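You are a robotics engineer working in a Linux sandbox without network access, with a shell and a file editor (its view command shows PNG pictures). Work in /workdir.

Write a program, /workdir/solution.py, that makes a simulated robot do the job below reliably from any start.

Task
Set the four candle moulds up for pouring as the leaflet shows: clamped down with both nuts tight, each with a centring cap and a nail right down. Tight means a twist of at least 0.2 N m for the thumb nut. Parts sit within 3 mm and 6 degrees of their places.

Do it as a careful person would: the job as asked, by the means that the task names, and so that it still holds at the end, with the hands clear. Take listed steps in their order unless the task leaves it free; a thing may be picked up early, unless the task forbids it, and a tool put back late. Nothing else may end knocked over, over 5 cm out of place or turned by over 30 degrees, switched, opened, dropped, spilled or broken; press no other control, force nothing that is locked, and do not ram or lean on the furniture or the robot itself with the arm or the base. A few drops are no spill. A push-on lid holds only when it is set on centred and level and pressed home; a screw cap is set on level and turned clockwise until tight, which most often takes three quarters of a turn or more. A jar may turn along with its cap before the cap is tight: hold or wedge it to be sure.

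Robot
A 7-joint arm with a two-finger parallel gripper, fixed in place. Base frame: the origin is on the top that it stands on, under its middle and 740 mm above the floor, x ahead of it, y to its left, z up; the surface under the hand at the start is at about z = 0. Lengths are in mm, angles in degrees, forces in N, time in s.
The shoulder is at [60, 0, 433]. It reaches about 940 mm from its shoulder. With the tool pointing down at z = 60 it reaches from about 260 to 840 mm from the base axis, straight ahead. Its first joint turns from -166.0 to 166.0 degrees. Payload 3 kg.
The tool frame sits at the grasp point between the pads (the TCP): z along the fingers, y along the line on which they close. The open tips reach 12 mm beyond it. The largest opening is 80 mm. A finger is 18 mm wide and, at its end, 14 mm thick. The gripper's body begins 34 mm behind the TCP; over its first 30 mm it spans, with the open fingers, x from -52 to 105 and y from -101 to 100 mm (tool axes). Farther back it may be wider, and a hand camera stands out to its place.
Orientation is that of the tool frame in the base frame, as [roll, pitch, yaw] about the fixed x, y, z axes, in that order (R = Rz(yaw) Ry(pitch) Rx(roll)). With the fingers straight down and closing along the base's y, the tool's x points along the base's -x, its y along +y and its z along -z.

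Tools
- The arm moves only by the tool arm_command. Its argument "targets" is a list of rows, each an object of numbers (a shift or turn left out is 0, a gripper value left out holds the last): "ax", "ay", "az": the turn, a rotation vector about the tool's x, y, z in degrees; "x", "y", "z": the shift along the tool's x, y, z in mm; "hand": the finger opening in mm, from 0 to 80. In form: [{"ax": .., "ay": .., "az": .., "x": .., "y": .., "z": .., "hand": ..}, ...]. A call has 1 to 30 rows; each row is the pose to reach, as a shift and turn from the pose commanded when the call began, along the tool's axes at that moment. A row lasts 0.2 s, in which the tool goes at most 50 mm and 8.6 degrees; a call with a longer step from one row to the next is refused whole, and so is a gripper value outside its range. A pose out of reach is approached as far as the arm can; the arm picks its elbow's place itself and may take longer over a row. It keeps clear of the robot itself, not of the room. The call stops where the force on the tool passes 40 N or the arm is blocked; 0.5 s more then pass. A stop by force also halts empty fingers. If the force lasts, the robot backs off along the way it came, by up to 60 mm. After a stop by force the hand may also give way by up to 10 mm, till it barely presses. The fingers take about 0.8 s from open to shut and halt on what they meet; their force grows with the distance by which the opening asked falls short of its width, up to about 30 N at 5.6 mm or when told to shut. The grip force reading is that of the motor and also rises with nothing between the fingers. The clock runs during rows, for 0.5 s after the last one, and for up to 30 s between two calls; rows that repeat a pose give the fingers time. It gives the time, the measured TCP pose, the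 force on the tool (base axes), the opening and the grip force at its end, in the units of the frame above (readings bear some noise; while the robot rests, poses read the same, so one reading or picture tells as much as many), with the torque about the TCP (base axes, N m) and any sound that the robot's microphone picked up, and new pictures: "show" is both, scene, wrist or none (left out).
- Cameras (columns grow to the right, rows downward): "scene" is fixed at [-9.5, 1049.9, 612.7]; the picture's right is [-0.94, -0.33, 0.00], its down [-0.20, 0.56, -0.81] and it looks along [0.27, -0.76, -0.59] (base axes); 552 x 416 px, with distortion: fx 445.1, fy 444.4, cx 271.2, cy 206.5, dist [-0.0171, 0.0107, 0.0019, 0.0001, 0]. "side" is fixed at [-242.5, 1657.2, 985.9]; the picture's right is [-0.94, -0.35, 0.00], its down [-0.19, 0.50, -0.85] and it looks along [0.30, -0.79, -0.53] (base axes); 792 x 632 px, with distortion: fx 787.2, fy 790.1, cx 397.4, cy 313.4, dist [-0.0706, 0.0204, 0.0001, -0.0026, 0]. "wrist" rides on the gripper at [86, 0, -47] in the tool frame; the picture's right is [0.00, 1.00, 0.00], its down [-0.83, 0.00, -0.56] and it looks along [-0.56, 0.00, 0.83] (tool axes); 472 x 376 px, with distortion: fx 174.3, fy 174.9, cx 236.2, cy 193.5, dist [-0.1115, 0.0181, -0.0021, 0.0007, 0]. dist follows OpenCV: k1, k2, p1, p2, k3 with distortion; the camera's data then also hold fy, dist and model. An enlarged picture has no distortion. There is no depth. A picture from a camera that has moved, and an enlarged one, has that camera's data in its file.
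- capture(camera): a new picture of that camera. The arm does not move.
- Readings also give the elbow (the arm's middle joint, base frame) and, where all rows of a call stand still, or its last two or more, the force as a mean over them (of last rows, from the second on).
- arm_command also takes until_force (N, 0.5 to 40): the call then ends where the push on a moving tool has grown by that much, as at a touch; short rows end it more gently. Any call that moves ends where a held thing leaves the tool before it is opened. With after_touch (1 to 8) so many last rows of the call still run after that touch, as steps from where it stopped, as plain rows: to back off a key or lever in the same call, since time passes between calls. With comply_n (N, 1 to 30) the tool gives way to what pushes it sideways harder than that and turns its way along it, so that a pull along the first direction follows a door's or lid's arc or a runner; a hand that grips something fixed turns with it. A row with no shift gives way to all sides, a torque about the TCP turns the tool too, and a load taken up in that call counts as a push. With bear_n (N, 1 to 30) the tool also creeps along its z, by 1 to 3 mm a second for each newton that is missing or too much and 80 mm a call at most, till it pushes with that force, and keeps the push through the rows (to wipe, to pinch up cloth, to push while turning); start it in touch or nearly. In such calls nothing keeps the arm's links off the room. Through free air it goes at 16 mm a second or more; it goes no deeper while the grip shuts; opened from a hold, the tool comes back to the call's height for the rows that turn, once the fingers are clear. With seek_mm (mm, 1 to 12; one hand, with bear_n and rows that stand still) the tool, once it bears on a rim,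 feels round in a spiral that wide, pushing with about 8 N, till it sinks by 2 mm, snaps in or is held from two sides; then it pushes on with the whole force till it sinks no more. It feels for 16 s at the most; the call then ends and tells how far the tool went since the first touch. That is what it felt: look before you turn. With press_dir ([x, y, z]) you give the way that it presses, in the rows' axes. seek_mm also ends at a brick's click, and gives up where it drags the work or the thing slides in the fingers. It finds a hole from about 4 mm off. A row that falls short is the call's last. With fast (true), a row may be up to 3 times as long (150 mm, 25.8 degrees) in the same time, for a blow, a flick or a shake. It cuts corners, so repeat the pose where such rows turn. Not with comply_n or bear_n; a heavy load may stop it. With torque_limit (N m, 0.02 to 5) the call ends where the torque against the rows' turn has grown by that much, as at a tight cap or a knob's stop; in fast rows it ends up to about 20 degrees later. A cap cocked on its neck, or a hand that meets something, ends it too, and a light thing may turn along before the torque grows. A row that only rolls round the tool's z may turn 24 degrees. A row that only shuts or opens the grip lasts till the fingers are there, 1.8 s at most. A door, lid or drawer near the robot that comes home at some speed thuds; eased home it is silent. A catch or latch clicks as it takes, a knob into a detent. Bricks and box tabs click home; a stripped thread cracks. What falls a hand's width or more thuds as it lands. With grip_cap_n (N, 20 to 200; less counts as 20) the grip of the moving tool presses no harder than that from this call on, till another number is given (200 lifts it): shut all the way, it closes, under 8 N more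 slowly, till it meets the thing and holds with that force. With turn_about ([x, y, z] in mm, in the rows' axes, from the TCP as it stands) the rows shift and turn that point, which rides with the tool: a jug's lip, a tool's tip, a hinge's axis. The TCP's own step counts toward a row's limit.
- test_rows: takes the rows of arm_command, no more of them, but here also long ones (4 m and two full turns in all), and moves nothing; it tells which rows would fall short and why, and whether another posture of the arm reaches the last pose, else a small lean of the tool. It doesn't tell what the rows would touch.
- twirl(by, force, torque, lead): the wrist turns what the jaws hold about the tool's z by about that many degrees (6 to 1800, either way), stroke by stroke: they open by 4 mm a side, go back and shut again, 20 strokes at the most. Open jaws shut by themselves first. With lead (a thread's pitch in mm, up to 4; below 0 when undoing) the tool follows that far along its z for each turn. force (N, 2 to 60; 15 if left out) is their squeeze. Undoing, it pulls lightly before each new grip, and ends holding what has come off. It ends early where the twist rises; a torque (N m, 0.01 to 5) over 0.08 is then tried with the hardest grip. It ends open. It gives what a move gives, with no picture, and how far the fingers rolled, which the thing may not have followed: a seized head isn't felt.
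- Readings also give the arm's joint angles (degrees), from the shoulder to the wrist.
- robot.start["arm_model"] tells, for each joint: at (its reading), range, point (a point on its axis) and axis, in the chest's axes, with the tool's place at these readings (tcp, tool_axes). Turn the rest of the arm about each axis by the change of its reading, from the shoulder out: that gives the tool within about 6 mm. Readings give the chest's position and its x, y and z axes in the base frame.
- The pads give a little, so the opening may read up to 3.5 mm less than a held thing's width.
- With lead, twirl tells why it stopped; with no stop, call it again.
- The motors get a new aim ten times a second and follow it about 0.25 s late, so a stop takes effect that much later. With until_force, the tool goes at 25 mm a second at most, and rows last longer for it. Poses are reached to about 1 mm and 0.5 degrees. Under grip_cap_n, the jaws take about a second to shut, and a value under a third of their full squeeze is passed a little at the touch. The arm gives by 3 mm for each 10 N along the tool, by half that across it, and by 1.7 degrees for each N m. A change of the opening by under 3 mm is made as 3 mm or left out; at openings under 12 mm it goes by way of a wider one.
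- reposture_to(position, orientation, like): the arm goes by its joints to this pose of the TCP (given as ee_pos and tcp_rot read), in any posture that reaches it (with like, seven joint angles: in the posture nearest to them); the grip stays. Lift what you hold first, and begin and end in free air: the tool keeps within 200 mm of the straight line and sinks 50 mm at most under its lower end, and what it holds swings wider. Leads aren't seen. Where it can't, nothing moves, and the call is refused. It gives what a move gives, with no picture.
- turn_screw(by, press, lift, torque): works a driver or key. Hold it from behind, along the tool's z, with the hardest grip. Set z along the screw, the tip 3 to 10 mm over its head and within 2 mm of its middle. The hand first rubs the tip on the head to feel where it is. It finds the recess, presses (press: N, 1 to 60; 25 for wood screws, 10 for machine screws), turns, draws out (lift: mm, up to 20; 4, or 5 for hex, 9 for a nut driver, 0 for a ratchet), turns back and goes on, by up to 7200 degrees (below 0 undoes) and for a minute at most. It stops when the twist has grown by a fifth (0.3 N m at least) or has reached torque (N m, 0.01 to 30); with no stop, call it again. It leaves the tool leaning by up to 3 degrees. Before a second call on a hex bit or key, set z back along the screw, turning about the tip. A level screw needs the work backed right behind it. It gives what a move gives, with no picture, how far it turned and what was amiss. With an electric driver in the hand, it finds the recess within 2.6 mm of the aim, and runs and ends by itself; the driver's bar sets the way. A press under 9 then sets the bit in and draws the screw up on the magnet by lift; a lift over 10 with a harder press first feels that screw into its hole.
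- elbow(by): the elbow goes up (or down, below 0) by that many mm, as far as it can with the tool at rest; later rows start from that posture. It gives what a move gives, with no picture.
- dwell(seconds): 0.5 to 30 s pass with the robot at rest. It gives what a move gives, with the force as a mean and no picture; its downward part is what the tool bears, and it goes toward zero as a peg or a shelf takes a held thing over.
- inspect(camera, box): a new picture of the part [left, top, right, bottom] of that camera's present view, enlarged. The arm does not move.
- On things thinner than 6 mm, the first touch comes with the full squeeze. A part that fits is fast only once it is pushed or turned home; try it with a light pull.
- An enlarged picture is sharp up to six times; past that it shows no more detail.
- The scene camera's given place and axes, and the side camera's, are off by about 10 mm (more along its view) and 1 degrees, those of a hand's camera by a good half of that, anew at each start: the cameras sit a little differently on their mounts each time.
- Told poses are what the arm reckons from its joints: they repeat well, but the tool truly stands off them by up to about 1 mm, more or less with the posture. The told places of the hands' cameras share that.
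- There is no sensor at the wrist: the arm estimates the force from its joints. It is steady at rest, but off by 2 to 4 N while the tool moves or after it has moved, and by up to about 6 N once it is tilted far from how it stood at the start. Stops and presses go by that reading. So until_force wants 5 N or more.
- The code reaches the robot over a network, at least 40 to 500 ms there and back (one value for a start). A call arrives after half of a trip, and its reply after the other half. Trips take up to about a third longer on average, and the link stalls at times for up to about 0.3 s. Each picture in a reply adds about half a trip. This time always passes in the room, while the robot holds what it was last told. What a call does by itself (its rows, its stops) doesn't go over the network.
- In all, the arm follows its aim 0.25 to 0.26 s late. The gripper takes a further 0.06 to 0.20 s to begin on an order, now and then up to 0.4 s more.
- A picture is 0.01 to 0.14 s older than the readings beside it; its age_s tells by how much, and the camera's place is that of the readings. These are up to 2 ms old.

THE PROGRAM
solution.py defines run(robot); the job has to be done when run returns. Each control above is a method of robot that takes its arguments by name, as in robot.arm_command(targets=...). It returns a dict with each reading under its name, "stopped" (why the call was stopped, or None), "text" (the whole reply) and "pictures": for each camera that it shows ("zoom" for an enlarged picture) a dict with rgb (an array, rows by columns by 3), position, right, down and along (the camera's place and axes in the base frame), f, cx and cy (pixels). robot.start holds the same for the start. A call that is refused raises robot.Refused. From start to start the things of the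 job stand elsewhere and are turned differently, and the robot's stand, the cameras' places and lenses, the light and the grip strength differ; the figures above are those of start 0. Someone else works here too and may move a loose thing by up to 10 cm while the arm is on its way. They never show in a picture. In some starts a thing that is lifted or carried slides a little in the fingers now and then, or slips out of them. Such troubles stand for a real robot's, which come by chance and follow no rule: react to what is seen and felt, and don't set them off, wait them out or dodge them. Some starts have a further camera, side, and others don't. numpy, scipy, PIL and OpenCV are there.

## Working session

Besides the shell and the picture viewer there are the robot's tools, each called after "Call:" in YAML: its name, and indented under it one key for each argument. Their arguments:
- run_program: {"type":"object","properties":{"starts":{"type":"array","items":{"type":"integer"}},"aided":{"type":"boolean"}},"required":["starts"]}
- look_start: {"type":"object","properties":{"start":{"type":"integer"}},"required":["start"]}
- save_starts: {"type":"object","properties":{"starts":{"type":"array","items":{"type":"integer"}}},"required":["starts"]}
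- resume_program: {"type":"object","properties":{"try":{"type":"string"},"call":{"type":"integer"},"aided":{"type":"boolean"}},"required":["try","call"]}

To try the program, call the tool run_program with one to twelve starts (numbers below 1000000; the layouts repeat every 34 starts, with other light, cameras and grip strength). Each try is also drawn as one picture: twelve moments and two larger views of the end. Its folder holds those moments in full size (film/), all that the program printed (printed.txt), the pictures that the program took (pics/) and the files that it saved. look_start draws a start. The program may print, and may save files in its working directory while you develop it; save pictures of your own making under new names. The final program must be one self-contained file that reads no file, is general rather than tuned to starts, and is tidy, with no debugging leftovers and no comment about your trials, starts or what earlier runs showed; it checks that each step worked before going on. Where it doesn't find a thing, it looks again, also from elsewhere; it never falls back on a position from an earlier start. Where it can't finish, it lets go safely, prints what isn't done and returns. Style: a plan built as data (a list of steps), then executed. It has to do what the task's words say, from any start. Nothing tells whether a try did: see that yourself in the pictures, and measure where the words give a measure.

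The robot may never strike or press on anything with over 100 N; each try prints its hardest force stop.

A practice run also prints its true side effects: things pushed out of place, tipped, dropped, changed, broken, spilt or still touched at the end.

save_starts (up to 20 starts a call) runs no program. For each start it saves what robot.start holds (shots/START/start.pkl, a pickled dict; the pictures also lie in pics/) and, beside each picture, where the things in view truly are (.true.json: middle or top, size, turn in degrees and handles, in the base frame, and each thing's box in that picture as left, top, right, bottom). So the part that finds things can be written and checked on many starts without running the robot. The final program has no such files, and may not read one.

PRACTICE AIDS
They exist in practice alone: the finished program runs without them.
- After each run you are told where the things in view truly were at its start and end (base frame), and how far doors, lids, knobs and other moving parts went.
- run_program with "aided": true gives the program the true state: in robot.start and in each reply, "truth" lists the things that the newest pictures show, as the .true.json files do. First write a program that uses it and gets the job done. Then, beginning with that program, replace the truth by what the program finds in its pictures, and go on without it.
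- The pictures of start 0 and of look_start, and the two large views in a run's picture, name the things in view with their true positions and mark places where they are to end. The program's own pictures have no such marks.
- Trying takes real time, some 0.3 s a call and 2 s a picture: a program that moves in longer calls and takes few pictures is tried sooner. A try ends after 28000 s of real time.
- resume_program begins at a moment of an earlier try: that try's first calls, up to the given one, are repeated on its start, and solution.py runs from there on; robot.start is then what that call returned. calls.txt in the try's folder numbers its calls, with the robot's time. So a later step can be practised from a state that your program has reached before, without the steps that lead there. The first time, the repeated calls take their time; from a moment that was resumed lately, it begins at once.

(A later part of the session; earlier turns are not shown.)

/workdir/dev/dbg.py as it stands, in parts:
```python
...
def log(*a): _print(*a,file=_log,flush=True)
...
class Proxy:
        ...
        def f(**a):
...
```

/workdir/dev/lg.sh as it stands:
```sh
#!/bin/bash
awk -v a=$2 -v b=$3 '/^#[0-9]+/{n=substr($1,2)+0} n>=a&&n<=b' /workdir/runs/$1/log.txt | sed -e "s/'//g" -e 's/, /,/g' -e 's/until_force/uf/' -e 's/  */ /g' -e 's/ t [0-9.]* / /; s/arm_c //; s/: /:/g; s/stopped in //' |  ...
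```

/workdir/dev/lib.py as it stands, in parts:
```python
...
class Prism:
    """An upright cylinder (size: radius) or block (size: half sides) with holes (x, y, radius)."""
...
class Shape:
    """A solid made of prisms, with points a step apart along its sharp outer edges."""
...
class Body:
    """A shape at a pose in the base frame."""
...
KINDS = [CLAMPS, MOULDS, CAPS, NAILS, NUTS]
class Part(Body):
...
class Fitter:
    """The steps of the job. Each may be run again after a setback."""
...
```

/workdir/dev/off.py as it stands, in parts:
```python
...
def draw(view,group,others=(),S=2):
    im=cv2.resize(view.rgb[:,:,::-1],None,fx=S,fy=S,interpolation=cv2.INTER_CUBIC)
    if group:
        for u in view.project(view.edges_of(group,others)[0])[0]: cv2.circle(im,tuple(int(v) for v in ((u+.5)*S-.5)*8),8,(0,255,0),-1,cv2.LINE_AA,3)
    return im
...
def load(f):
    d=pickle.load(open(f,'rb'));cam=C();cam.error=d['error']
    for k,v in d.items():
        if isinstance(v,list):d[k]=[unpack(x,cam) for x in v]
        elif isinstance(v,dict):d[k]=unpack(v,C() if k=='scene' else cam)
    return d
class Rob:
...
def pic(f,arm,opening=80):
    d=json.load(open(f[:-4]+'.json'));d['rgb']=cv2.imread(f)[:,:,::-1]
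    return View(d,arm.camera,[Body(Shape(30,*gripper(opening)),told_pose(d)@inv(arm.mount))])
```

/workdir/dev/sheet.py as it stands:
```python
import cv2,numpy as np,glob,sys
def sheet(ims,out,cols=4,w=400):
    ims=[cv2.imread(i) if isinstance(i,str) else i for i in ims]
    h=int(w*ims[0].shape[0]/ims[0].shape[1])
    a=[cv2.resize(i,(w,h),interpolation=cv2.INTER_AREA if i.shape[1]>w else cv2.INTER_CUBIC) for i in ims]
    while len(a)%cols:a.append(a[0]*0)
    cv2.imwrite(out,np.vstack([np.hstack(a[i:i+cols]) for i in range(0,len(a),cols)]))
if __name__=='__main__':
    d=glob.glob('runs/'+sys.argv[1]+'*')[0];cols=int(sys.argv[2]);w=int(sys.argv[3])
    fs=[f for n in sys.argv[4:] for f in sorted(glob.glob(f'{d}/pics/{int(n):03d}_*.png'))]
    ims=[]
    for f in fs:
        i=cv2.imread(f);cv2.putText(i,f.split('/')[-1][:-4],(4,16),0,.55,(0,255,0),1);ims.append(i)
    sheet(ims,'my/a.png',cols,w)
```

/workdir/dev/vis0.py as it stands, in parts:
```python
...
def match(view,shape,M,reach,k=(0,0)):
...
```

```bash
cd /workdir; dev/lg.sh 019_start89 236 345 150 | grep -v '^#[0-9]* repos\|^#[0-9]* {to' | cut -c1-150
```

```text
 sight #239 0.81 [-0.1 0.3 0. -0. 0.1 0. ] [199.6 468.7 9.1 -0.7 0.7 -8. ]
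#240 {uf:9,to:[-67,-2,97,0,0,0]} [198.4,469.8,25.0] F [-1.7,2.7,-0.3] w 38.0 0.1 [83,46,-3,119,-55,39,-26] 
 DROP 0
!! fit nut 1:the nut has left the fingers
 cand nut #255 8 1 5s 0.79 [200 469 17] 1; 0.24 [318 365 34] 2; 0.23 [262 450 18] 3; 0.23 [278 447 49] 2; 0.00 [255 168 80] 0;
 grasp squar nut [200. 469. 17.] tilt 1 24 9s (lean 14,[-0.5,0.5,15.4,180.0,-15.0,-45.0],25,0.0,3.8)
 sight #258 0.84 [ 0.2 0.3 0. -0.2 0.3 0. ] [200.2 469.2 8.9 0.7 -0.1 8. ]
#259 {uf:9,to:[-30,2,114,0,0,0]} [200.0,469.5,24.8] F [0.0,2.6,-0.6] w 37.8 0.0 [85,44,-10,126,-22,17,-43] 
 sight_load #262 0.80 [ 1.1 -0. 0.4 0.1 0.4 -0. ] [199.5 469.5 128.4 0.4 -0.3 7.7]
 sight_load #264 0.79 [-0.3 -0.4 -0.8 -0.1 -0.3 -0. ] [ 258.2 169.6 127.7 0.4 0.2 -104.5]
 sight_assembly #264 0.73 [ 0. -0.2 -0.4 0. 0. -0.2] [257.2 260.6 -0.4 0. 0. 90.5]
#265 {uf:9,to:[-6,1,22,0,0,0]} [257.3,170.6,119.6] F [-1.2,2.6,-0.4] w 25.8 34.5 [73,14,-24,166,34,18,-15] 
 sight_load #266 0.82 [ 0.3 0.1 0.6 0. 0.2 -0. ] [ 257.6 170.4 104.4 -0.2 -0.2 -104.6]
 sight_assembly #266 0.76 [-0.4 0.3 -0.3 0. 0. 0.2] [257.3 260.8 -0.3 0. 0. 90.7]
#267 {uf:9,to:[-4,0,13,0,0,0]} [258.2,170.5,106.9] F [-2.2,2.8,-0.4] w 25.8 35.1 [70,17,-19,165,40,17,-20] 
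#268 {uf:7,to:[-5,0,18,0,0,0]} [257.9,170.6,90.6] F [-1.3,3.4,-4.6] w 25.6 35.5 [67,22,-15,163,47,15,-25] row 10:touch 
 let_go #271 0.90 [-0.4 -0.5 -0.2 -0.2 -0.2 0. ] [ 258. 170.3 75.2 0.3 -0.2 -104.3]
== fit nut 2 #271
 grasp squar nut [167. 590. 12.] tilt 90 24 3s (lean 45,[-4.1,0.0,14.6,-180.0,45.0,180.0],25,0.0,5.5)
 sight #276 0.75 [ 0.1 -0.4 0.1 -0. 0.2 -0. ] [175.6 590. 12.2 157.4 89.9 -21.6]
#277 {uf:9,to:[-90,0,89,0,0,0]} [161.1,589.7,16.0] F [-0.6,2.2,-1.7] w 38.6 0.1 [105,59,-17,100,-54,39,-38] 
 DROP 20
!! fit nut 2:the nut has left the fingers
 cand nut #293 8 1 4s 0.26 [161 741 8] 4; 0.23 [209 714 12] 1; 0.22 [235 759 7] 3; 0.22 [170 728 7] 0; 0.00 [253 348 80] 0;
 cand nut #293 8 7 23s 0.41 [242 687 13] 67; 0.37 [128 772 30] 69; 0.00 [253 348 80] 0; 0.00 [259 631 -1] 69; 0.00 [135 589 3] 1;
 cand nut #303 8 1 5s 0.62 [137 588 5] 0; 0.37 [210 709 6] 4; 0.21 [268 515 83] 2; 0.18 [294 455 48] 2; 0.00 [257 351 83] 2;
 grasp squar nut [137. 588. 5.] tilt 0 24 2s (lean 0,[-0.0,-0.0,16.0,-180.0,0.0,-75.0],25,0.0,1.3)
 sight #306 0.69 [-2.1 0.4 -0.3 0. -0. 0. ] [135.2 588.2 -3.1 -0.1 -0. -0. ]
#307 {uf:9,to:[-1,2,127,0,0,0]} [135.2,588.4,12.6] F [-0.1,1.6,0.2] w 38.2 0.1 [88,53,-5,108,11,20,-30] 
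 sight_load #310 0.54 [ 1.2 -0.3 -1.9 -0.4 -0.3 0. ] [135.1 589.7 125.8 0.1 -0.3 0. ]
 sight_load #310 0.53 [ 1.1 -0.3 -1.9 -0.4 -0.2 0. ] [135.2 589.7 125.8 0. -0.4 0. ]
 sight_load #312 0.55 [-0.1 0.2 -0.2 -0.1 -0. 0. ] [255.9 350.6 127.6 0. -0. 15.5]
 sight_load #312 0.55 [-0.1 0.2 -0.2 -0.1 -0. 0. ] [255.9 350.6 127.6 0.1 -0. 15.5]
 sight_assembly #312 0.71 [-0.1 -0.8 -0. 0. 0. -0. ] [257.4 260.1 -0. 0. 0. 90.6]
#313 {uf:9,to:[1,0,23,0,0,0]} [257.2,349.3,122.4] F [0.1,1.3,-1.0] w 25.8 35.3 [59,20,1,153,-4,8,-57] 
 sight_load #314 0.58 [ 0.4 -0. 0.1 0.1 0.1 0. ] [256.5 350.6 104.4 -0. 0. 15.5]
 sight_load #314 0.57 [ 0.4 -0. 0.1 0.1 0. 0. ] [256.5 350.6 104.3 -0. 0. 15.5]
 sight_assembly #314 0.71 [ 0. 0.2 -0.1 0. 0. -0.1] [257.2 260.3 -0.1 0. 0. 90.5]
#315 {uf:9,to:[0,0,13,0,0,0]} [257.1,349.4,109.4] F [-0.2,2.2,-0.3] w 25.8 35.0 [59,23,1,152,-4,6,-57] 
#316 {uf:7,to:[0,0,19,0,0,0]} [256.7,349.1,89.9] F [-0.1,2.5,-0.1] w 25.6 35.0 [59,27,0,151,-4,3,-56] 
 let_go #319 0.71 [-0.2 0.2 -5.2 0.4 0. 0. ] [256.2 350.6 70.2 0.4 -0.1 15.5]
 grasp squar nut [256. 351. 78.] tilt 0 24 2s (lean 0,[-0.0,0.0,15.5,180.0,0.0,-75.0],25,0.0,0.1)
 sight #323 0.72 [-0.2 -0. 0. -0.1 -0.1 0. ] [256. 350.5 70.3 0.3 -0.1 15.5]
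#324 {uf:9,to:[0,0,54,0,0,0]} [256.3,350.6,85.5] F [-1.4,1.8,0.9] w 38.6 0.0 [59,28,0,151,-5,1,-56] 
 sight_load #327 0.53 [-2.4 -0.3 1.9 0.8 -5.1 0. ] [256.7 349. 129.8 5.1 1.9 15.6]
 sight_load #327 0.51 [ 1.7 -0.1 -1.6 0.7 -0.7 0. ] [255. 351.7 126.3 0.9 0.7 15.5]
 sight_load #329 0.53 [ 0. 0.3 -0.5 0.1 -0.1 -0. ] [256.1 350.4 127.8 0. -0. 15.5]
 sight_load #329 0.49 [ 3. 0.4 -4.1 0.1 4.7 -0. ] [255. 352.1 124.5 -4.6 -1.3 15.5]
 sight_assembly #329 0.75 [-0.7 1.9 -0.4 0. 0. 0.4] [256.6 262. -0.4 0. 0. 90.9]
#330 {uf:9,to:[-4,0,23,0,0,0]} [253.9,354.2,118.0] F [-0.8,2.4,-0.2] w 24.6 35.1 [67,21,-6,151,-15,10,-45] 
 sight_load #331 0.51 [ 3.8 0.1 -3.8 -0.1 4.4 0. ] [253.7 354.6 100.5 -4.2 -1.3 15.9]
 sight_load #331 0.53 [ 3.7 0.1 -3.7 -0.1 4.7 0. ] [253.8 354.4 100.5 -4.5 -1.3 15.9]
 sight_assembly #331 0.70 [-0.3 0.4 -0.5 0. 0. -0.2] [255.9 262.2 -0.5 0. 0. 90.7]
#332 {uf:9,to:[4,0,-3,0,-4,0]} [255.9,350.4,121.3] F [-0.6,2.5,-0.9] w 24.6 34.8 [59,20,0,153,-11,6,-51] 
 sight_load #333 0.51 [ 0.3 -0.2 0.2 0.1 -0. 0. ] [254.9 352.3 104. -0. 0. 15.8]
 sight_load #333 0.51 [ 0.4 -0.2 0.2 0. -0.2 0. ] [254.9 352.4 104. 0.2 0. 15.8]
 sight_assembly #333 0.73 [ 0. 0.1 -0.3 0. 0. 0.1] [256.1 262.4 -0.3 0. 0. 90.9]
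#334 {uf:9,to:[0,0,13,0,0,0]} [255.3,350.4,108.7] F [-0.6,2.6,0.0] w 24.6 35.2 [60,23,-1,152,-12,4,-50] 
#335 {uf:7,to:[0,0,19,0,0,0]} [255.8,350.4,88.9] F [-0.2,1.8,-0.9] w 24.6 34.8 [61,27,-2,151,-12,2,-50] 
 let_go #338 0.74 [ 0.7 -1. -4.3 -0. 0. -0. ] [255.5 351.4 71.1 -0. 0. 15.9]
 grasp squar nut [255. 351. 79.] tilt 0 24 2s (lean 0,[0.0,0.0,15.5,180.0,0.0,-75.0],25,0.0,0.1)
 sight #342 0.75 [ 0.1 -0.1 -0.1 -0.3 -0. 0. ] [255.5 351.3 71. -0.3 0.1 15.9]
#343 {uf:9,to:[0,0,53,0,0,0]} [255.3,350.9,86.8] F [-0.6,1.7,1.0] w 37.6 0.2 [58,28,0,150,-11,2,-51] 
 sight_load #346 0.54 [ 1.2 -0.1 -1.5 -0.9 -2.5 -0. ] [254.6 352.6 126.5 2.1 -0. 15.7]
 sight_load #346 0.55 [ 1.4 -0.1 -1.6 -0.9 -2.5 -0. ] [254.6 352.7 126.4 2.1 -0.1 15.7]
```

```bash
cd /workdir && dev/lg.sh 019_start89 436 472 130 | grep -v 'sight_load\|sight_ass' | tail -32; echo; dev/lg.sh 019_start80 131 178 150 | grep -v '^#[0-9]* repos' | cut -c1-150
```

```text
#439 {to:[1,1,-45,0,0,0]} [253.1,355.5,133.6] F [-0.2,0.2,0.9] w 34.4 0.0 [50,18,9,152,-18,13,-46] 
 let_go #440 0.75 [-0.5 0.1 -4.4 -0.3 0.1 -0. ] [252.7 355.8 71. -0.2 0.2 15.8]
 grasp squar nut [253. 356. 79.] tilt 0 24 2s (lean 0,[0.0,0.0,15.5,180.0,0.0,-75.0],25,0.0,0.1)
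#441 {to:[0,0,-7,0,0,0]} [252.7,355.2,141.2] F [-0.3,0.5,0.0] w 34.4 0.1 [49,17,10,152,-17,14,-46] 
#442 repos {dq:0} [253.1,355.8,140.5] F [-0.8,0.7,-0.6] w 34.4 0.1 [48,17,10,153,-17,11,-47] 
#443 {to:[0,0,0,0,0,0,38]} [253.2,355.8,140.4] F [-0.6,0.6,-0.9] w 37.6 0.1 [48,17,10,153,-17,11,-47] 
 sight #444 0.77 [ 0.3 0.2 -0.1 0. -0. 0. ] [253. 356. 70.9 -0.2 0.2 15.8]
#445 {uf:9,to:[0,-1,54,0,0,0]} [252.7,356.1,86.6] F [-1.7,0.6,-0.5] w 37.6 0.1 [55,28,2,149,-22,3,-43] 
#446 {to:[0,0,0,0,0,0,0]} [252.7,356.1,86.7] F [-1.8,0.7,-0.4] w 24.6 35.7 [55,28,2,149,-22,3,-43] 
#447 {to:[0,1,-57,0,0,0]} [252.7,355.6,143.3] F [-0.2,1.7,-0.5] w 24.6 34.7 [46,17,11,153,-17,12,-47] 
#449 repos {dq:1} [254.1,355.7,145.1] F [-0.2,1.5,-1.0] w 24.6 35.7 [51,16,8,152,-16,15,-46] 
#451 {uf:9,to:[-3,0,23,0,0,0]} [252.7,356.3,122.0] F [0.2,1.8,-1.5] w 24.6 35.1 [53,21,5,150,-19,13,-44] 
#453 {uf:9,to:[-1,0,13,0,0,0]} [252.8,356.3,108.7] F [0.9,0.7,-1.6] w 24.6 35.0 [54,23,4,149,-20,11,-43] 
#454 {uf:7,to:[-1,-1,19,0,0,0]} [252.8,355.9,97.8] F [0.0,0.8,1.2] w 24.6 35.1 [55,25,3,148,-21,10,-42] row 8:touch 
#455 {uf:15,to:[-1,-1,8,0,0,0]} [252.9,357.5,90.1] F [-1.2,1.7,-0.7] w 24.6 35.9 [55,27,3,148,-21,9,-43] 
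#456 {to:[0,0,0,0,0,0,35]} [252.9,357.5,90.1] F [-1.2,1.7,-0.2] w 34.4 0.0 [55,27,3,148,-21,9,-43] 
#457 {to:[2,1,-45,0,0,0]} [253.0,357.6,135.2] F [-0.6,3.2,-1.8] w 34.4 0.0 [50,18,9,151,-18,15,-46] 
 let_go #458 0.76 [ 0.1 0.3 -4.8 -0.3 0.2 -0. ] [252.5 357.1 70.6 -0.2 0.3 16.1]
 grasp squar nut [253. 357. 79.] tilt 0 24 2s (lean 0,[0.0,0.0,15.5,180.0,0.0,-75.0],25,0.0,0.1)
#459 {to:[0,0,-7,0,0,0]} [253.0,358.0,141.5] F [-1.0,2.7,-2.2] w 34.4 0.1 [49,17,10,151,-17,16,-46] 
#460 repos {dq:0} [252.5,357.0,140.5] F [-1.3,2.5,-1.4] w 34.4 0.1 [50,17,9,153,-13,11,-50] 
#461 {to:[0,0,0,0,0,0,38]} [252.5,357.0,140.4] F [-1.3,2.6,-1.4] w 38.4 0.1 [50,17,9,153,-14,11,-50] 
 sight #462 0.79 [-0.1 0.4 0. 0. -0. 0. ] [252.4 357.5 70.7 -0.2 0.2 16.1]
#463 {uf:9,to:[-1,0,54,0,0,0]} [252.9,357.4,86.2] F [-1.5,2.7,0.2] w 38.4 0.0 [56,28,2,149,-18,3,-46] 
#464 {to:[0,0,0,0,0,0,0]} [252.4,357.1,86.1] F [-4.2,1.6,0.2] w 24.6 35.0 [56,28,2,149,-18,3,-46] 
#465 {to:[1,1,-57,0,0,0]} [252.4,355.1,143.3] F [0.2,-0.2,-15.2] w 25.2 34.8 [49,16,9,153,-15,11,-48] 
#468 repos {dq:2} [102.7,543.7,143.2] F [0.8,1.1,-14.9] w 25.0 35.6 [76,30,9,127,-11,24,-57] 
#469 {uf:9,to:[0,0,113,0,0,0]} [101.5,546.6,139.7] F [-1.0,3.1,-14.7] w 24.8 34.8 [76,30,9,126,-12,24,-57] row 3:touch 
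#470 {to:[0,0,0,0,0,0,35]} [101.5,546.7,139.8] F [-1.4,1.8,-1.3] w 34.9 0.0 [76,30,9,126,-12,24,-57] 
#471 {to:[0,0,-45,0,0,0]} [101.1,545.9,184.1] F [-0.8,1.8,-1.1] w 34.9 0.1 [74,24,11,128,-10,29,-58] 
 let_go #472 0.12 [ 4.4 3.5 -6.3 -5.4 2.6 0.1] [107.4 546.7 -3.3 -1.9 5.7 45.9]
!! fit nut 2:the nut isnt seen where it was let go

#131 {to:[0,0,0,0,0,0,0]} [344.9,50.0,200.6] F [0.1,-0.7,-2.8] w 0.0 16.8 [21,15,-13,142,7,74,-1] 
!! fit mould 3:the mould has left the fingers
#132 {to:[0,0,0,0,0,0,80]} [344.9,50.0,200.6] F [0.2,-0.7,-2.8] w 79.9 0.1 [21,15,-13,142,7,74,-1] 
 cand mould #142 8 1 6s 0.24 [302 171 56] 0; 0.19 [537 139 37] 0; 0.16 [507 88 35] 2; 0.11 [398 69 46] 1; 0.00 [200 285 41] 0;
 cand mould #142 8 4 29s 0.73 [334 85 35] 89; 0.31 [400 52 34] 89; 0.00 [200 285 41] 0; 0.00 [295 154 37] 96; 0.00 [511 81 17] 88;
 cand mould #148 3 4 3s 0.81 [333 85 35] 89;
 grasp squar mould [289. 4. 43.] tilt 0 24 9s (lean 25,[1.1,-0.6,44.7,180.0,25.0,-30.0],51.5,0.0,3.8)
#150 {to:[0,0,0,0,0,0,64]} [290.7,3.9,142.8] F [-1.1,-1.4,-2.0] w 64.1 0.1 [1,5,-3,169,24,31,-175] 
 sight #151 0.91 [ 0.3 0. -0.2 0. 0.1 0. ] [289.5 4.3 9.1 0. 0.2 0. ]
#152 {uf:9,to:[38,0,80,0,0,0]} [290.9,3.9,53.6] F [-0.9,-0.7,-2.4] w 64.1 0.1 [-4,29,5,160,40,16,-189] 
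#153 {to:[0,0,0,0,0,0,0]} [290.8,3.8,53.7] F [-0.9,-1.1,-2.2] w 51.8 24.2 [-4,29,5,160,40,16,-189] 
#154 {to:[-51,0,-108,0,0,0]} [290.1,3.5,172.8] F [-0.8,-1.4,-4.4] w 52.1 23.8 [2,-3,-5,170,18,37,-170] 
 sight_load #155 0.83 [-0.1 -0. 0.2 0.2 -0.1 -0. ] [289. 4.1 128.2 -0. 0.1 -0. ]
 sight_load #157 0.86 [ 0.5 -0.2 -0.1 -0. 0.3 0. ] [202.3 288.3 128.2 -0. -0.2 93. ]
 sight_assembly #157 0.81 [ 0.4 0.2 0.2 0. 0. -0. ] [241.7 253.3 0.2 0. 0. 93. ]
#158 {uf:9,to:[38,0,80,0,0,0]} [204.0,289.6,83.2] F [1.0,0.4,-0.8] w 51.8 24.0 [46,27,14,148,-14,32,-170] 
 sight_load #159 0.74 [-0.1 -0.1 0.1 -0.1 -0.3 0. ] [202.9 288.4 38.6 0.2 0. 92.8]
 sight_assembly #159 0.72 [-0.6 -0.2 -0.3 0. 0. 0.1] [241.9 252.8 -0.3 0. 0. 93.1]
#160 {uf:9,to:[5,1,12,0,0,0]} [203.5,289.1,70.1] F [1.1,0.3,-0.2] w 51.8 23.9 [47,29,13,148,-15,30,-169] 
#161 {uf:7,to:[8,0,17,0,0,0]} [204.1,289.2,54.6] F [0.8,0.9,-0.8] w 52.1 24.6 [48,32,12,146,-16,28,-168] row 10:touch 
#162 {to:[0,0,0,0,0,0,62]} [204.0,289.3,54.5] F [0.1,-1.0,-0.5] w 61.9 0.0 [48,32,12,146,-17,28,-168] 
#163 {to:[-19,0,-41,0,0,0]} [203.9,289.2,99.4] F [0.5,-0.5,-1.9] w 61.9 0.1 [44,24,16,150,-14,34,-170] 
 let_go #164 0.85 [ 0.2 0.5 -0.1 -0. 0. 0. ] [203.2 288.3 9.9 0. 0. 93.1]
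== fit mould 4 #164
 grasp squar mould [333. 85. 35.] tilt 89 24 4s (lean 34,[-2.5,-0.0,44.2,180.0,-55.0,0.0],51.5,0.0,5.9)
#165 {to:[-18,0,-39,0,0,0]} [203.3,289.0,142.4] F [1.4,0.2,1.1] w 61.9 0.1 [42,15,20,152,-9,39,-174] 
#167 {to:[0,0,0,0,0,0,64]} [341.5,90.4,154.9] F [-0.3,1.0,-1.5] w 65.0 0.0 [24,14,-3,150,-8,51,-185] 
 sight #168 0.86 [ 0.3 0.5 -0. -0.2 0.3 -0.1] [ 305. 67.5 35. 174.6 89.9 -152.5]
#169 {uf:9,to:[68,0,95,0,0,0]} [342.0,91.2,37.5] F [0.8,0.8,-0.7] w 65.0 0.0 [25,36,-3,143,-8,36,-184] 
#170 {to:[0,0,0,0,0,0,0]} [342.1,91.2,37.7] F [1.1,0.7,-0.7] w 44.9 21.5 [25,36,-3,143,-8,36,-184] 
#171 {to:[0,0,0,0,0,0,64]} [342.1,91.2,37.7] F [0.9,0.8,-0.8] w 64.8 0.0 [25,36,-3,143,-8,36,-184] 
!! fit mould 4:the fingers didnt close on the mould
 grasp squar mould [334. 86. 35.] tilt 90 24 4s (lean 45,[-2.1,0.0,44.1,-180.0,45.0,180.0],51.5,0.0,6.8)
#172 {to:[-68,0,-96,0,0,0]} [341.9,91.1,154.7] F [0.6,0.4,-1.4] w 64.8 0.0 [23,14,-2,150,-8,51,-185] 
 sight #175 0.85 [-0.8 -0.2 -0. 0.1 -0.2 0.2] [304.3 67.1 34.8 3.4 89.9 36.5]
#176 {uf:9,to:[-74,0,75,0,0,0]} [341.3,90.7,37.4] F [0.2,1.0,-1.7] w 64.8 0.0 [32,40,-8,136,-2,49,-8] 
#177 {to:[0,0,0,0,0,0,0]} [341.6,91.1,37.5] F [0.1,1.8,-1.4] w 45.1 22.0 [32,40,-8,136,-2,48,-8] 
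#178 {to:[0,0,0,0,0,0,64]} [341.6,91.1,37.5] F [0.3,1.3,-1.8] w 64.1 0.0 [32,40,-8,136,-2,48,-8] 
!! fit mould 4:the fingers didnt close on the mould
 grasp squar mould [333. 86. 35.] tilt 89 24 4s (lean 34,[-2.5,0.0,44.2,180.0,-55.0,-0.0],51.5,0.0,8.4)
```

```bash
cd /workdir && ls runs/019_start80/*.jpg | grep -v sight_load | tr '\n' ' ' | sed 's,runs/019_start80/,,g'; ls runs/019_start80/pics | sed -n '100,104p'; python3 - <<'E'
import cv2,numpy as np,glob
a=cv2.imread('/workdir/runs/019_start80/d0148_exam.jpg')
fs=[glob.glob(f'/workdir/runs/019_start80/pics/*{n}_*.png')[0] for n in (144,146,148)]
cv2.imwrite('/workdir/my/a.png',np.vstack([a,np.hstack([cv2.resize(cv2.imread(f),(520,420)) for f in fs])]))
E
```

```text
d0041_survey.jpg d0099_sight.jpg d0148_exam.jpg d0337_exam.jpg d0343_exam.jpg d0356_sight.jpg d0416_sight_assembly.jpg d0452_sight_assembly.jpg d0486_sight_assembly.jpg d0521_sight_assembly.jpg d0556_sight_assembly.jpg d0590_sight_assembly.jpg d0608_sight_assembly.jpg d0625_sight_assembly.jpg d0688_exam.jpg d0716_exam.jpg d0736_exam.jpg d0763_exam.jpg d0769_exam.jpg d0797_exam.jpg d0828_sight_assembly.jpg d0950_exam.jpg d0977_exam.jpg d0993_exam.jpg 1002_zoom.png
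1003_zoom.json
1003_zoom.png
1004_zoom.json
1004_zoom.pngTraceback (most recent call last):
  File "<stdin>", line 3, in <module>
IndexError: list index out of range
```

View /workdir/my/a.png

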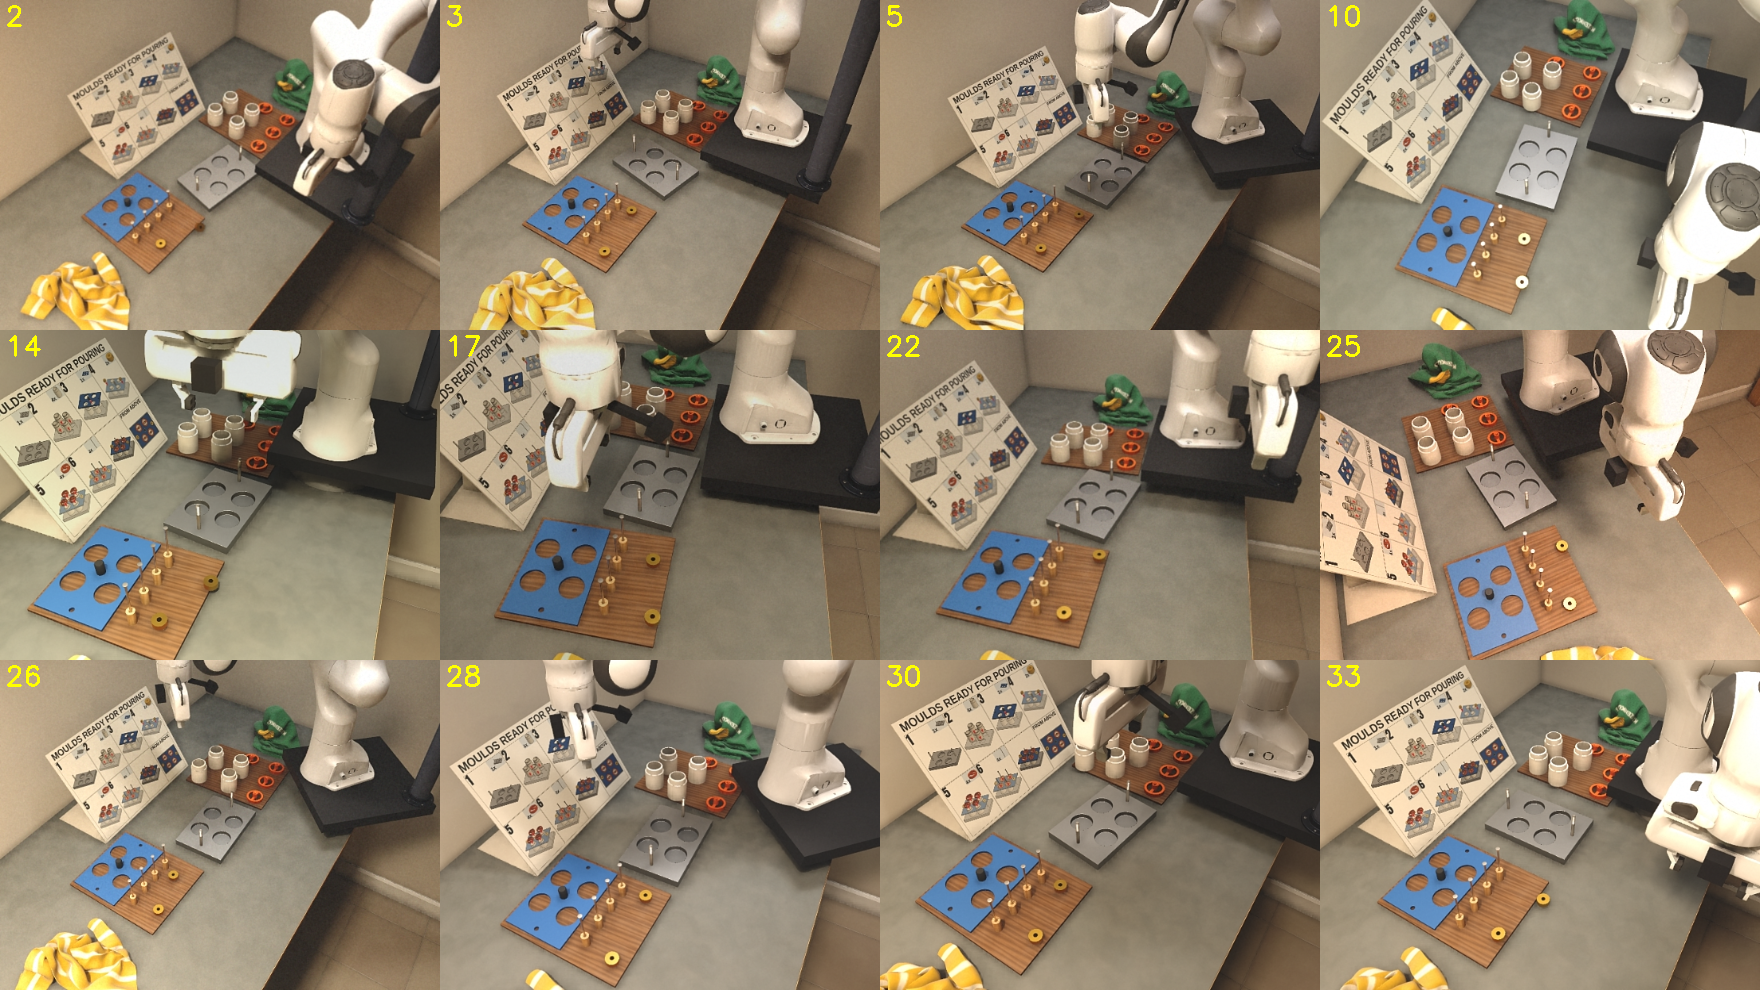

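```bash
cd /workdir && mkdir -p my/keep && cp -r runs/019_start80/pics my/keep/80 && cp -r runs/019_start89/pics my/keep/89; du -sh my/keep; ls runs/019_start80/pics | grep png | sort -n | sed -n '60,95p' | tr '\n' ' '; sed -n '145,152p' runs/019_start80/calls.txt | cut -c1-100; python3 - <<'E'
import cv2,numpy as np,glob
a=cv2.imread('/workdir/runs/019_start80/d0148_exam.jpg')
fs=[glob.glob(f'/workdir/runs/019_start80/pics/*{n}_*.png')[0] for n in (146,148,150)]
cv2.imwrite('/workdir/my/b.png',cv2.resize(np.vstack([a,np.hstack([cv2.resize(cv2.imread(f),(520,420)) for f in fs])]),None,fx=.7,fy=.7))
E
```

```text
237M	my/keep
130_zoom.png 132_zoom.png 133_zoom.png 136_zoom.png 137_zoom.png 138_zoom.png 139_zoom.png 141_zoom.png 142_zoom.png 143_zoom.png 144_zoom.png 148_zoom.png 158_zoom.png 159_zoom.png 160_zoom.png 161_zoom.png 163_zoom.png 164_zoom.png 165_zoom.png 166_zoom.png 169_zoom.png 171_zoom.png 173_zoom.png 177_zoom.png 181_zoom.png 183_zoom.png 185_zoom.png 191_zoom.png 195_zoom.png 203_zoom.png 211_zoom.png 219_zoom.png 226_zoom.png 234_zoom.png 243_zoom.png 251_zoom.png 145 305.2 s reposture_to
146 305.4 s inspect
147 310.5 s reposture_to
148 310.7 s inspect
149 323.7 s reposture_to
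150 325.2 s arm_command
151 325.3 s inspect
152 329.8 s arm_commandTraceback (most recent call last):
  File "<stdin>", line 3, in <module>
IndexError: list index out of range
```

```bash
cd /workdir && export OMP_NUM_THREADS=1 OPENBLAS_NUM_THREADS=1 && cat dev/res.py | head -14; cat > dev/rep.py <<'E'
from off import *
import lib,os,re
class Run:
    def __init__(s,name):
        s.dir=f'/workdir/runs/{name}';s.k=int(name.split('start')[1]);d=f'/workdir/my/keep/{s.k}'
        d=d if os.path.isdir(d) else s.dir+'/pics'
        fs=sorted((f for f in glob.glob(d+'/*.png') if '/000_' not in f),key=lambda f:int(os.path.basename(f).split('_')[0]))
        n=[int(l.split()[0]) for l in open(s.dir+'/calls.txt') if 'inspect' in l or 'capture' in l]
        assert len(n)==len(fs),(len(n),len(fs));s.files=dict(zip(n,fs))
        s.states=pickle.load(open(s.dir+'/states.pkl','rb'));s.w={0:80}
        for l in open(s.dir+'/log.txt'):
            m=re.match(r'#(\d+) .* w (\S+) ',l)
            if m:s.w[int(m[1])]=float(m[2])
    def fitter(s,call):
        S=[x for x in s.states if x['call']<=call][-1];f=Fitter(Rob(s.k));b=f.bench
        def un(x):
            if not x:return x
            n,T=x
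            if not isinstance(n,str):return Body(Shape(n[0],*[Prism(p['z0'],p['z1'],p['size'],p['centre'],p['holes']) for p in n[1]]),T)
            sh=getattr(lib,n);k=[k for k in KINDS if k.shape is sh]
            return Part(k[0],T) if k else Body(sh,T)
        b.plate=un(S['plate']);b.fitted={k:un(v) for k,v in S['fitted'].items()}
        for k in('boards','fences','loose'):setattr(b,k,[un(x) for x in S[k]])
        f.arm.camera.error=S['error'];s.f=f;return f
    def view(s,call):return pic(s.files[call],s.f.arm,s.w[max(k for k in s.w if k<=call)])
    def last(s,call,n):return [s.view(c) for c in [c for c in s.files if c<=call][-n:]]
def montage(ims,cols,w=400,name='b'):
    ims=[cv2.resize(i,(w,int(w*.8))) for i in ims];ims+=[ims[0]*0]*(-len(ims)%cols)
    cv2.imwrite(f'/workdir/my/{name}.png',np.vstack([np.hstack(ims[i:i+cols]) for i in range(0,len(ims),cols)]))
E
cd dev && python3 - <<'E'
from rep import *
r=Run('019_start80');f=r.fitter(148)
montage([draw(v,[],S=1) for v in r.last(148,3)+[r.view(168),r.view(175)]]+[cv2.imread(r.dir+'/d0148_exam.jpg')[:,520:1040]],3)
E
```

```text
def unpack(x):
    if not x:return None
    if isinstance(x[0],str):
        k=[k for k in KINDS if k.shape is globals()[x[0]]]
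        return Part(k[0],x[1]) if k else Body(globals()[x[0]],x[1])
    return Body(Shape(x[0][0],*[Prism(q['z0'],q['z1'],q['size'],q['centre'],q['holes']) for q in x[0][1]]),x[1])
def restore(robot):
    p=Proxy(robot);NC[0]=STATE['call'];r=dict(p.dwell(seconds=.5));r['pictures']={c:p.capture(camera=c)['pictures'][c] for c in('scene','wrist')};p.start=r
    f=Fitter(p);b=f.bench;f.arm.camera.error=STATE['error'];b.plate=unpack(STATE['plate']);b.fitted={k:unpack(v) for k,v in STATE['fitted'].items()}
    for k in('boards','fences','loose'):setattr(b,k,[unpack(x) for x in STATE[k]])
    f.arm.load=unpack(STATE['load']);return f
def main(f,plan):
    for e in plan:
        if not attempt(f,*e):break
```

View /workdir/my/b.png

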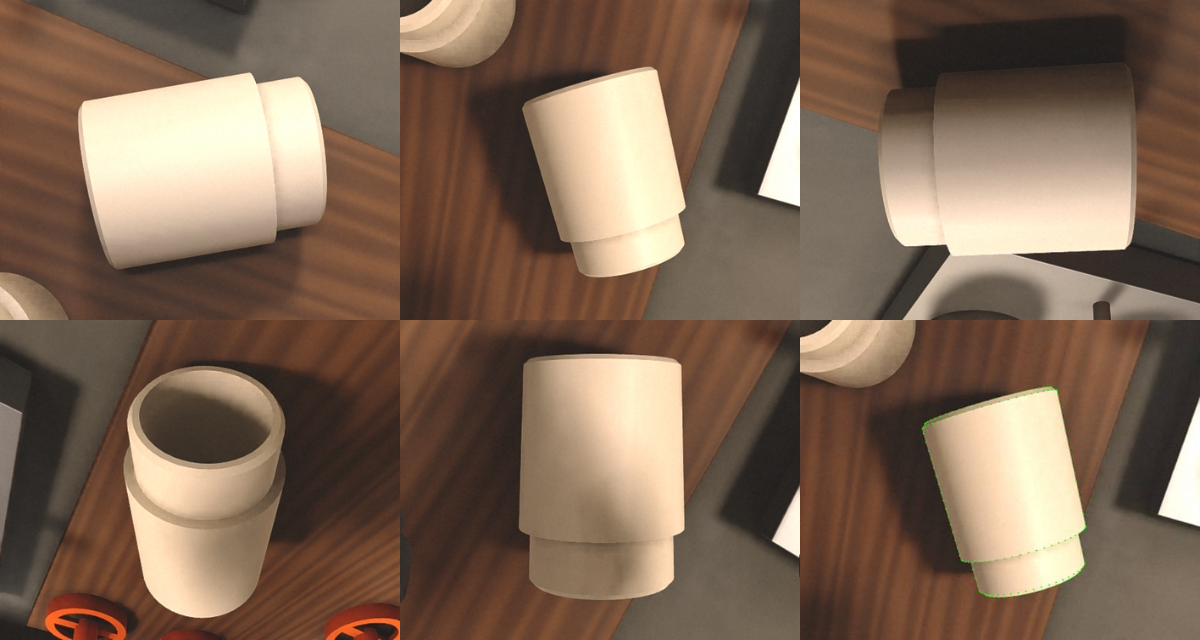

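```bash
cd /workdir && dev/lg.sh 019_start80 178 205 150 | grep 'grasp\|uf:9\|0,0,0,0,0,0,0\]\|sight' | cut -c1-130; grep -h "'to': \[0, 0, 0, 0, 0, 0, 0\]" runs/01[5-9]*/log.txt | grep -o ' w [0-9.]* [0-9.]*' | awk '$2>40{printf "%s/%d ",$2,$3}'
```

```text
 grasp squar mould [333. 86. 35.] tilt 89 24 4s (lean 34,[-2.5,0.0,44.2,180.0,-55.0,-0.0],51.5,0.0,8.4)
 sight #182 0.88 [-0. -0.2 -0.2 -0.1 0.2 0.4] [ 304.4 66.7 34.7 170.3 89.8 -156.2]
#183 {uf:9,to:[68,0,96,0,0,0]} [341.1,91.1,37.4] F [0.4,1.0,-1.9] w 64.1 0.1 [17,36,2,143,-16,36,-178] 
#184 {to:[0,0,0,0,0,0,0]} [341.2,91.3,37.5] F [0.9,0.6,-1.4] w 44.6 22.3 [17,36,2,143,-16,36,-178] 
 grasp squar mould [333. 85. 35.] tilt 90 24 4s (lean 45,[-2.1,0.0,44.1,-180.0,45.0,180.0],51.5,0.0,8.8)
 sight #189 0.88 [-0.6 -0.9 0.2 0.2 -0.3 -0.1] [303.8 65.9 34.8 15.9 89.8 49.3]
#190 {uf:9,to:[-74,0,75,0,0,0]} [340.6,90.1,36.9] F [0.6,0.2,-2.2] w 64.8 0.0 [31,40,-7,136,-4,48,-7] 
#191 {to:[0,0,0,0,0,0,0]} [340.8,89.8,37.4] F [0.6,0.0,-1.3] w 44.6 23.2 [31,40,-7,136,-4,48,-7] 
 grasp squar mould [332. 85. 35.] tilt 89 24 4s (lean 44,[-2.1,0.0,44.1,180.0,45.0,180.0],51.5,0.0,10.3)
 sight #195 0.85 [ 0.1 -0. -0.1 -0.1 0.1 -0.5] [303.6 66.2 34.8 37.2 89.9 70.1]
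#196 {uf:9,to:[-75,0,75,0,0,0]} [340.6,90.3,37.3] F [0.1,1.0,-1.4] w 64.8 0.0 [25,40,-3,136,-8,49,-3] 
#197 {to:[0,0,0,0,0,0,0]} [341.0,90.2,37.5] F [-0.4,1.1,-1.9] w 45.1 20.5 [25,40,-3,136,-8,49,-3] 
 grasp squar mould [332. 85. 35.] tilt 89 24 4s (lean 34,[-2.5,0.0,44.2,180.0,-55.0,-0.1],51.5,0.0,10.4)
 sight #202 0.88 [-0.1 0.2 -0.3 -0.1 0.2 -0.3] [ 303.4 66.5 34.6 160.8 89.8 -166.7]
#203 {uf:9,to:[67,0,96,0,0,0]} [340.6,90.1,36.9] F [0.3,-0.2,-0.1] w 64.3 0.0 [16,36,3,143,-16,37,-178] 
#204 {to:[0,0,0,0,0,0,0]} [340.7,90.2,37.1] F [0.2,-0.2,-0.6] w 44.9 22.0 [16,36,3,143,-16,36,-178] 
44.5/29 44.5/29 44.2/30 44.2/29 44.3/38 44.3/38 44.0/39 44.3/39 44.5/20 44.5/20 44.5/31 44.5/31 44.5/30 44.4/31 44.2/41 44.2/42 44.2/41 44.7/31 44.7/30 44.4/30 44.4/31 44.0/39 44.0/39 44.0/38 44.0/39 44.2/33 44.2/33 44.5/34 44.2/34 51.8/44 51.8/44 51.4/43 44.1/26 44.5/25 44.5/25 44.1/26 51.7/25 44.4/26 44.2/25 44.4/25 44.5/33 44.4/32 44.3/33 51.4/33 44.6/24 44.4/24 44.2/23 44.4/24 51.8/24 44.9/21 45.1/22 44.6/22 44.6/23 45.1/20 44.9/22 44.5/34 44.1/35 44.1/34 44.1/35 51.7/34 51.7/35 
```

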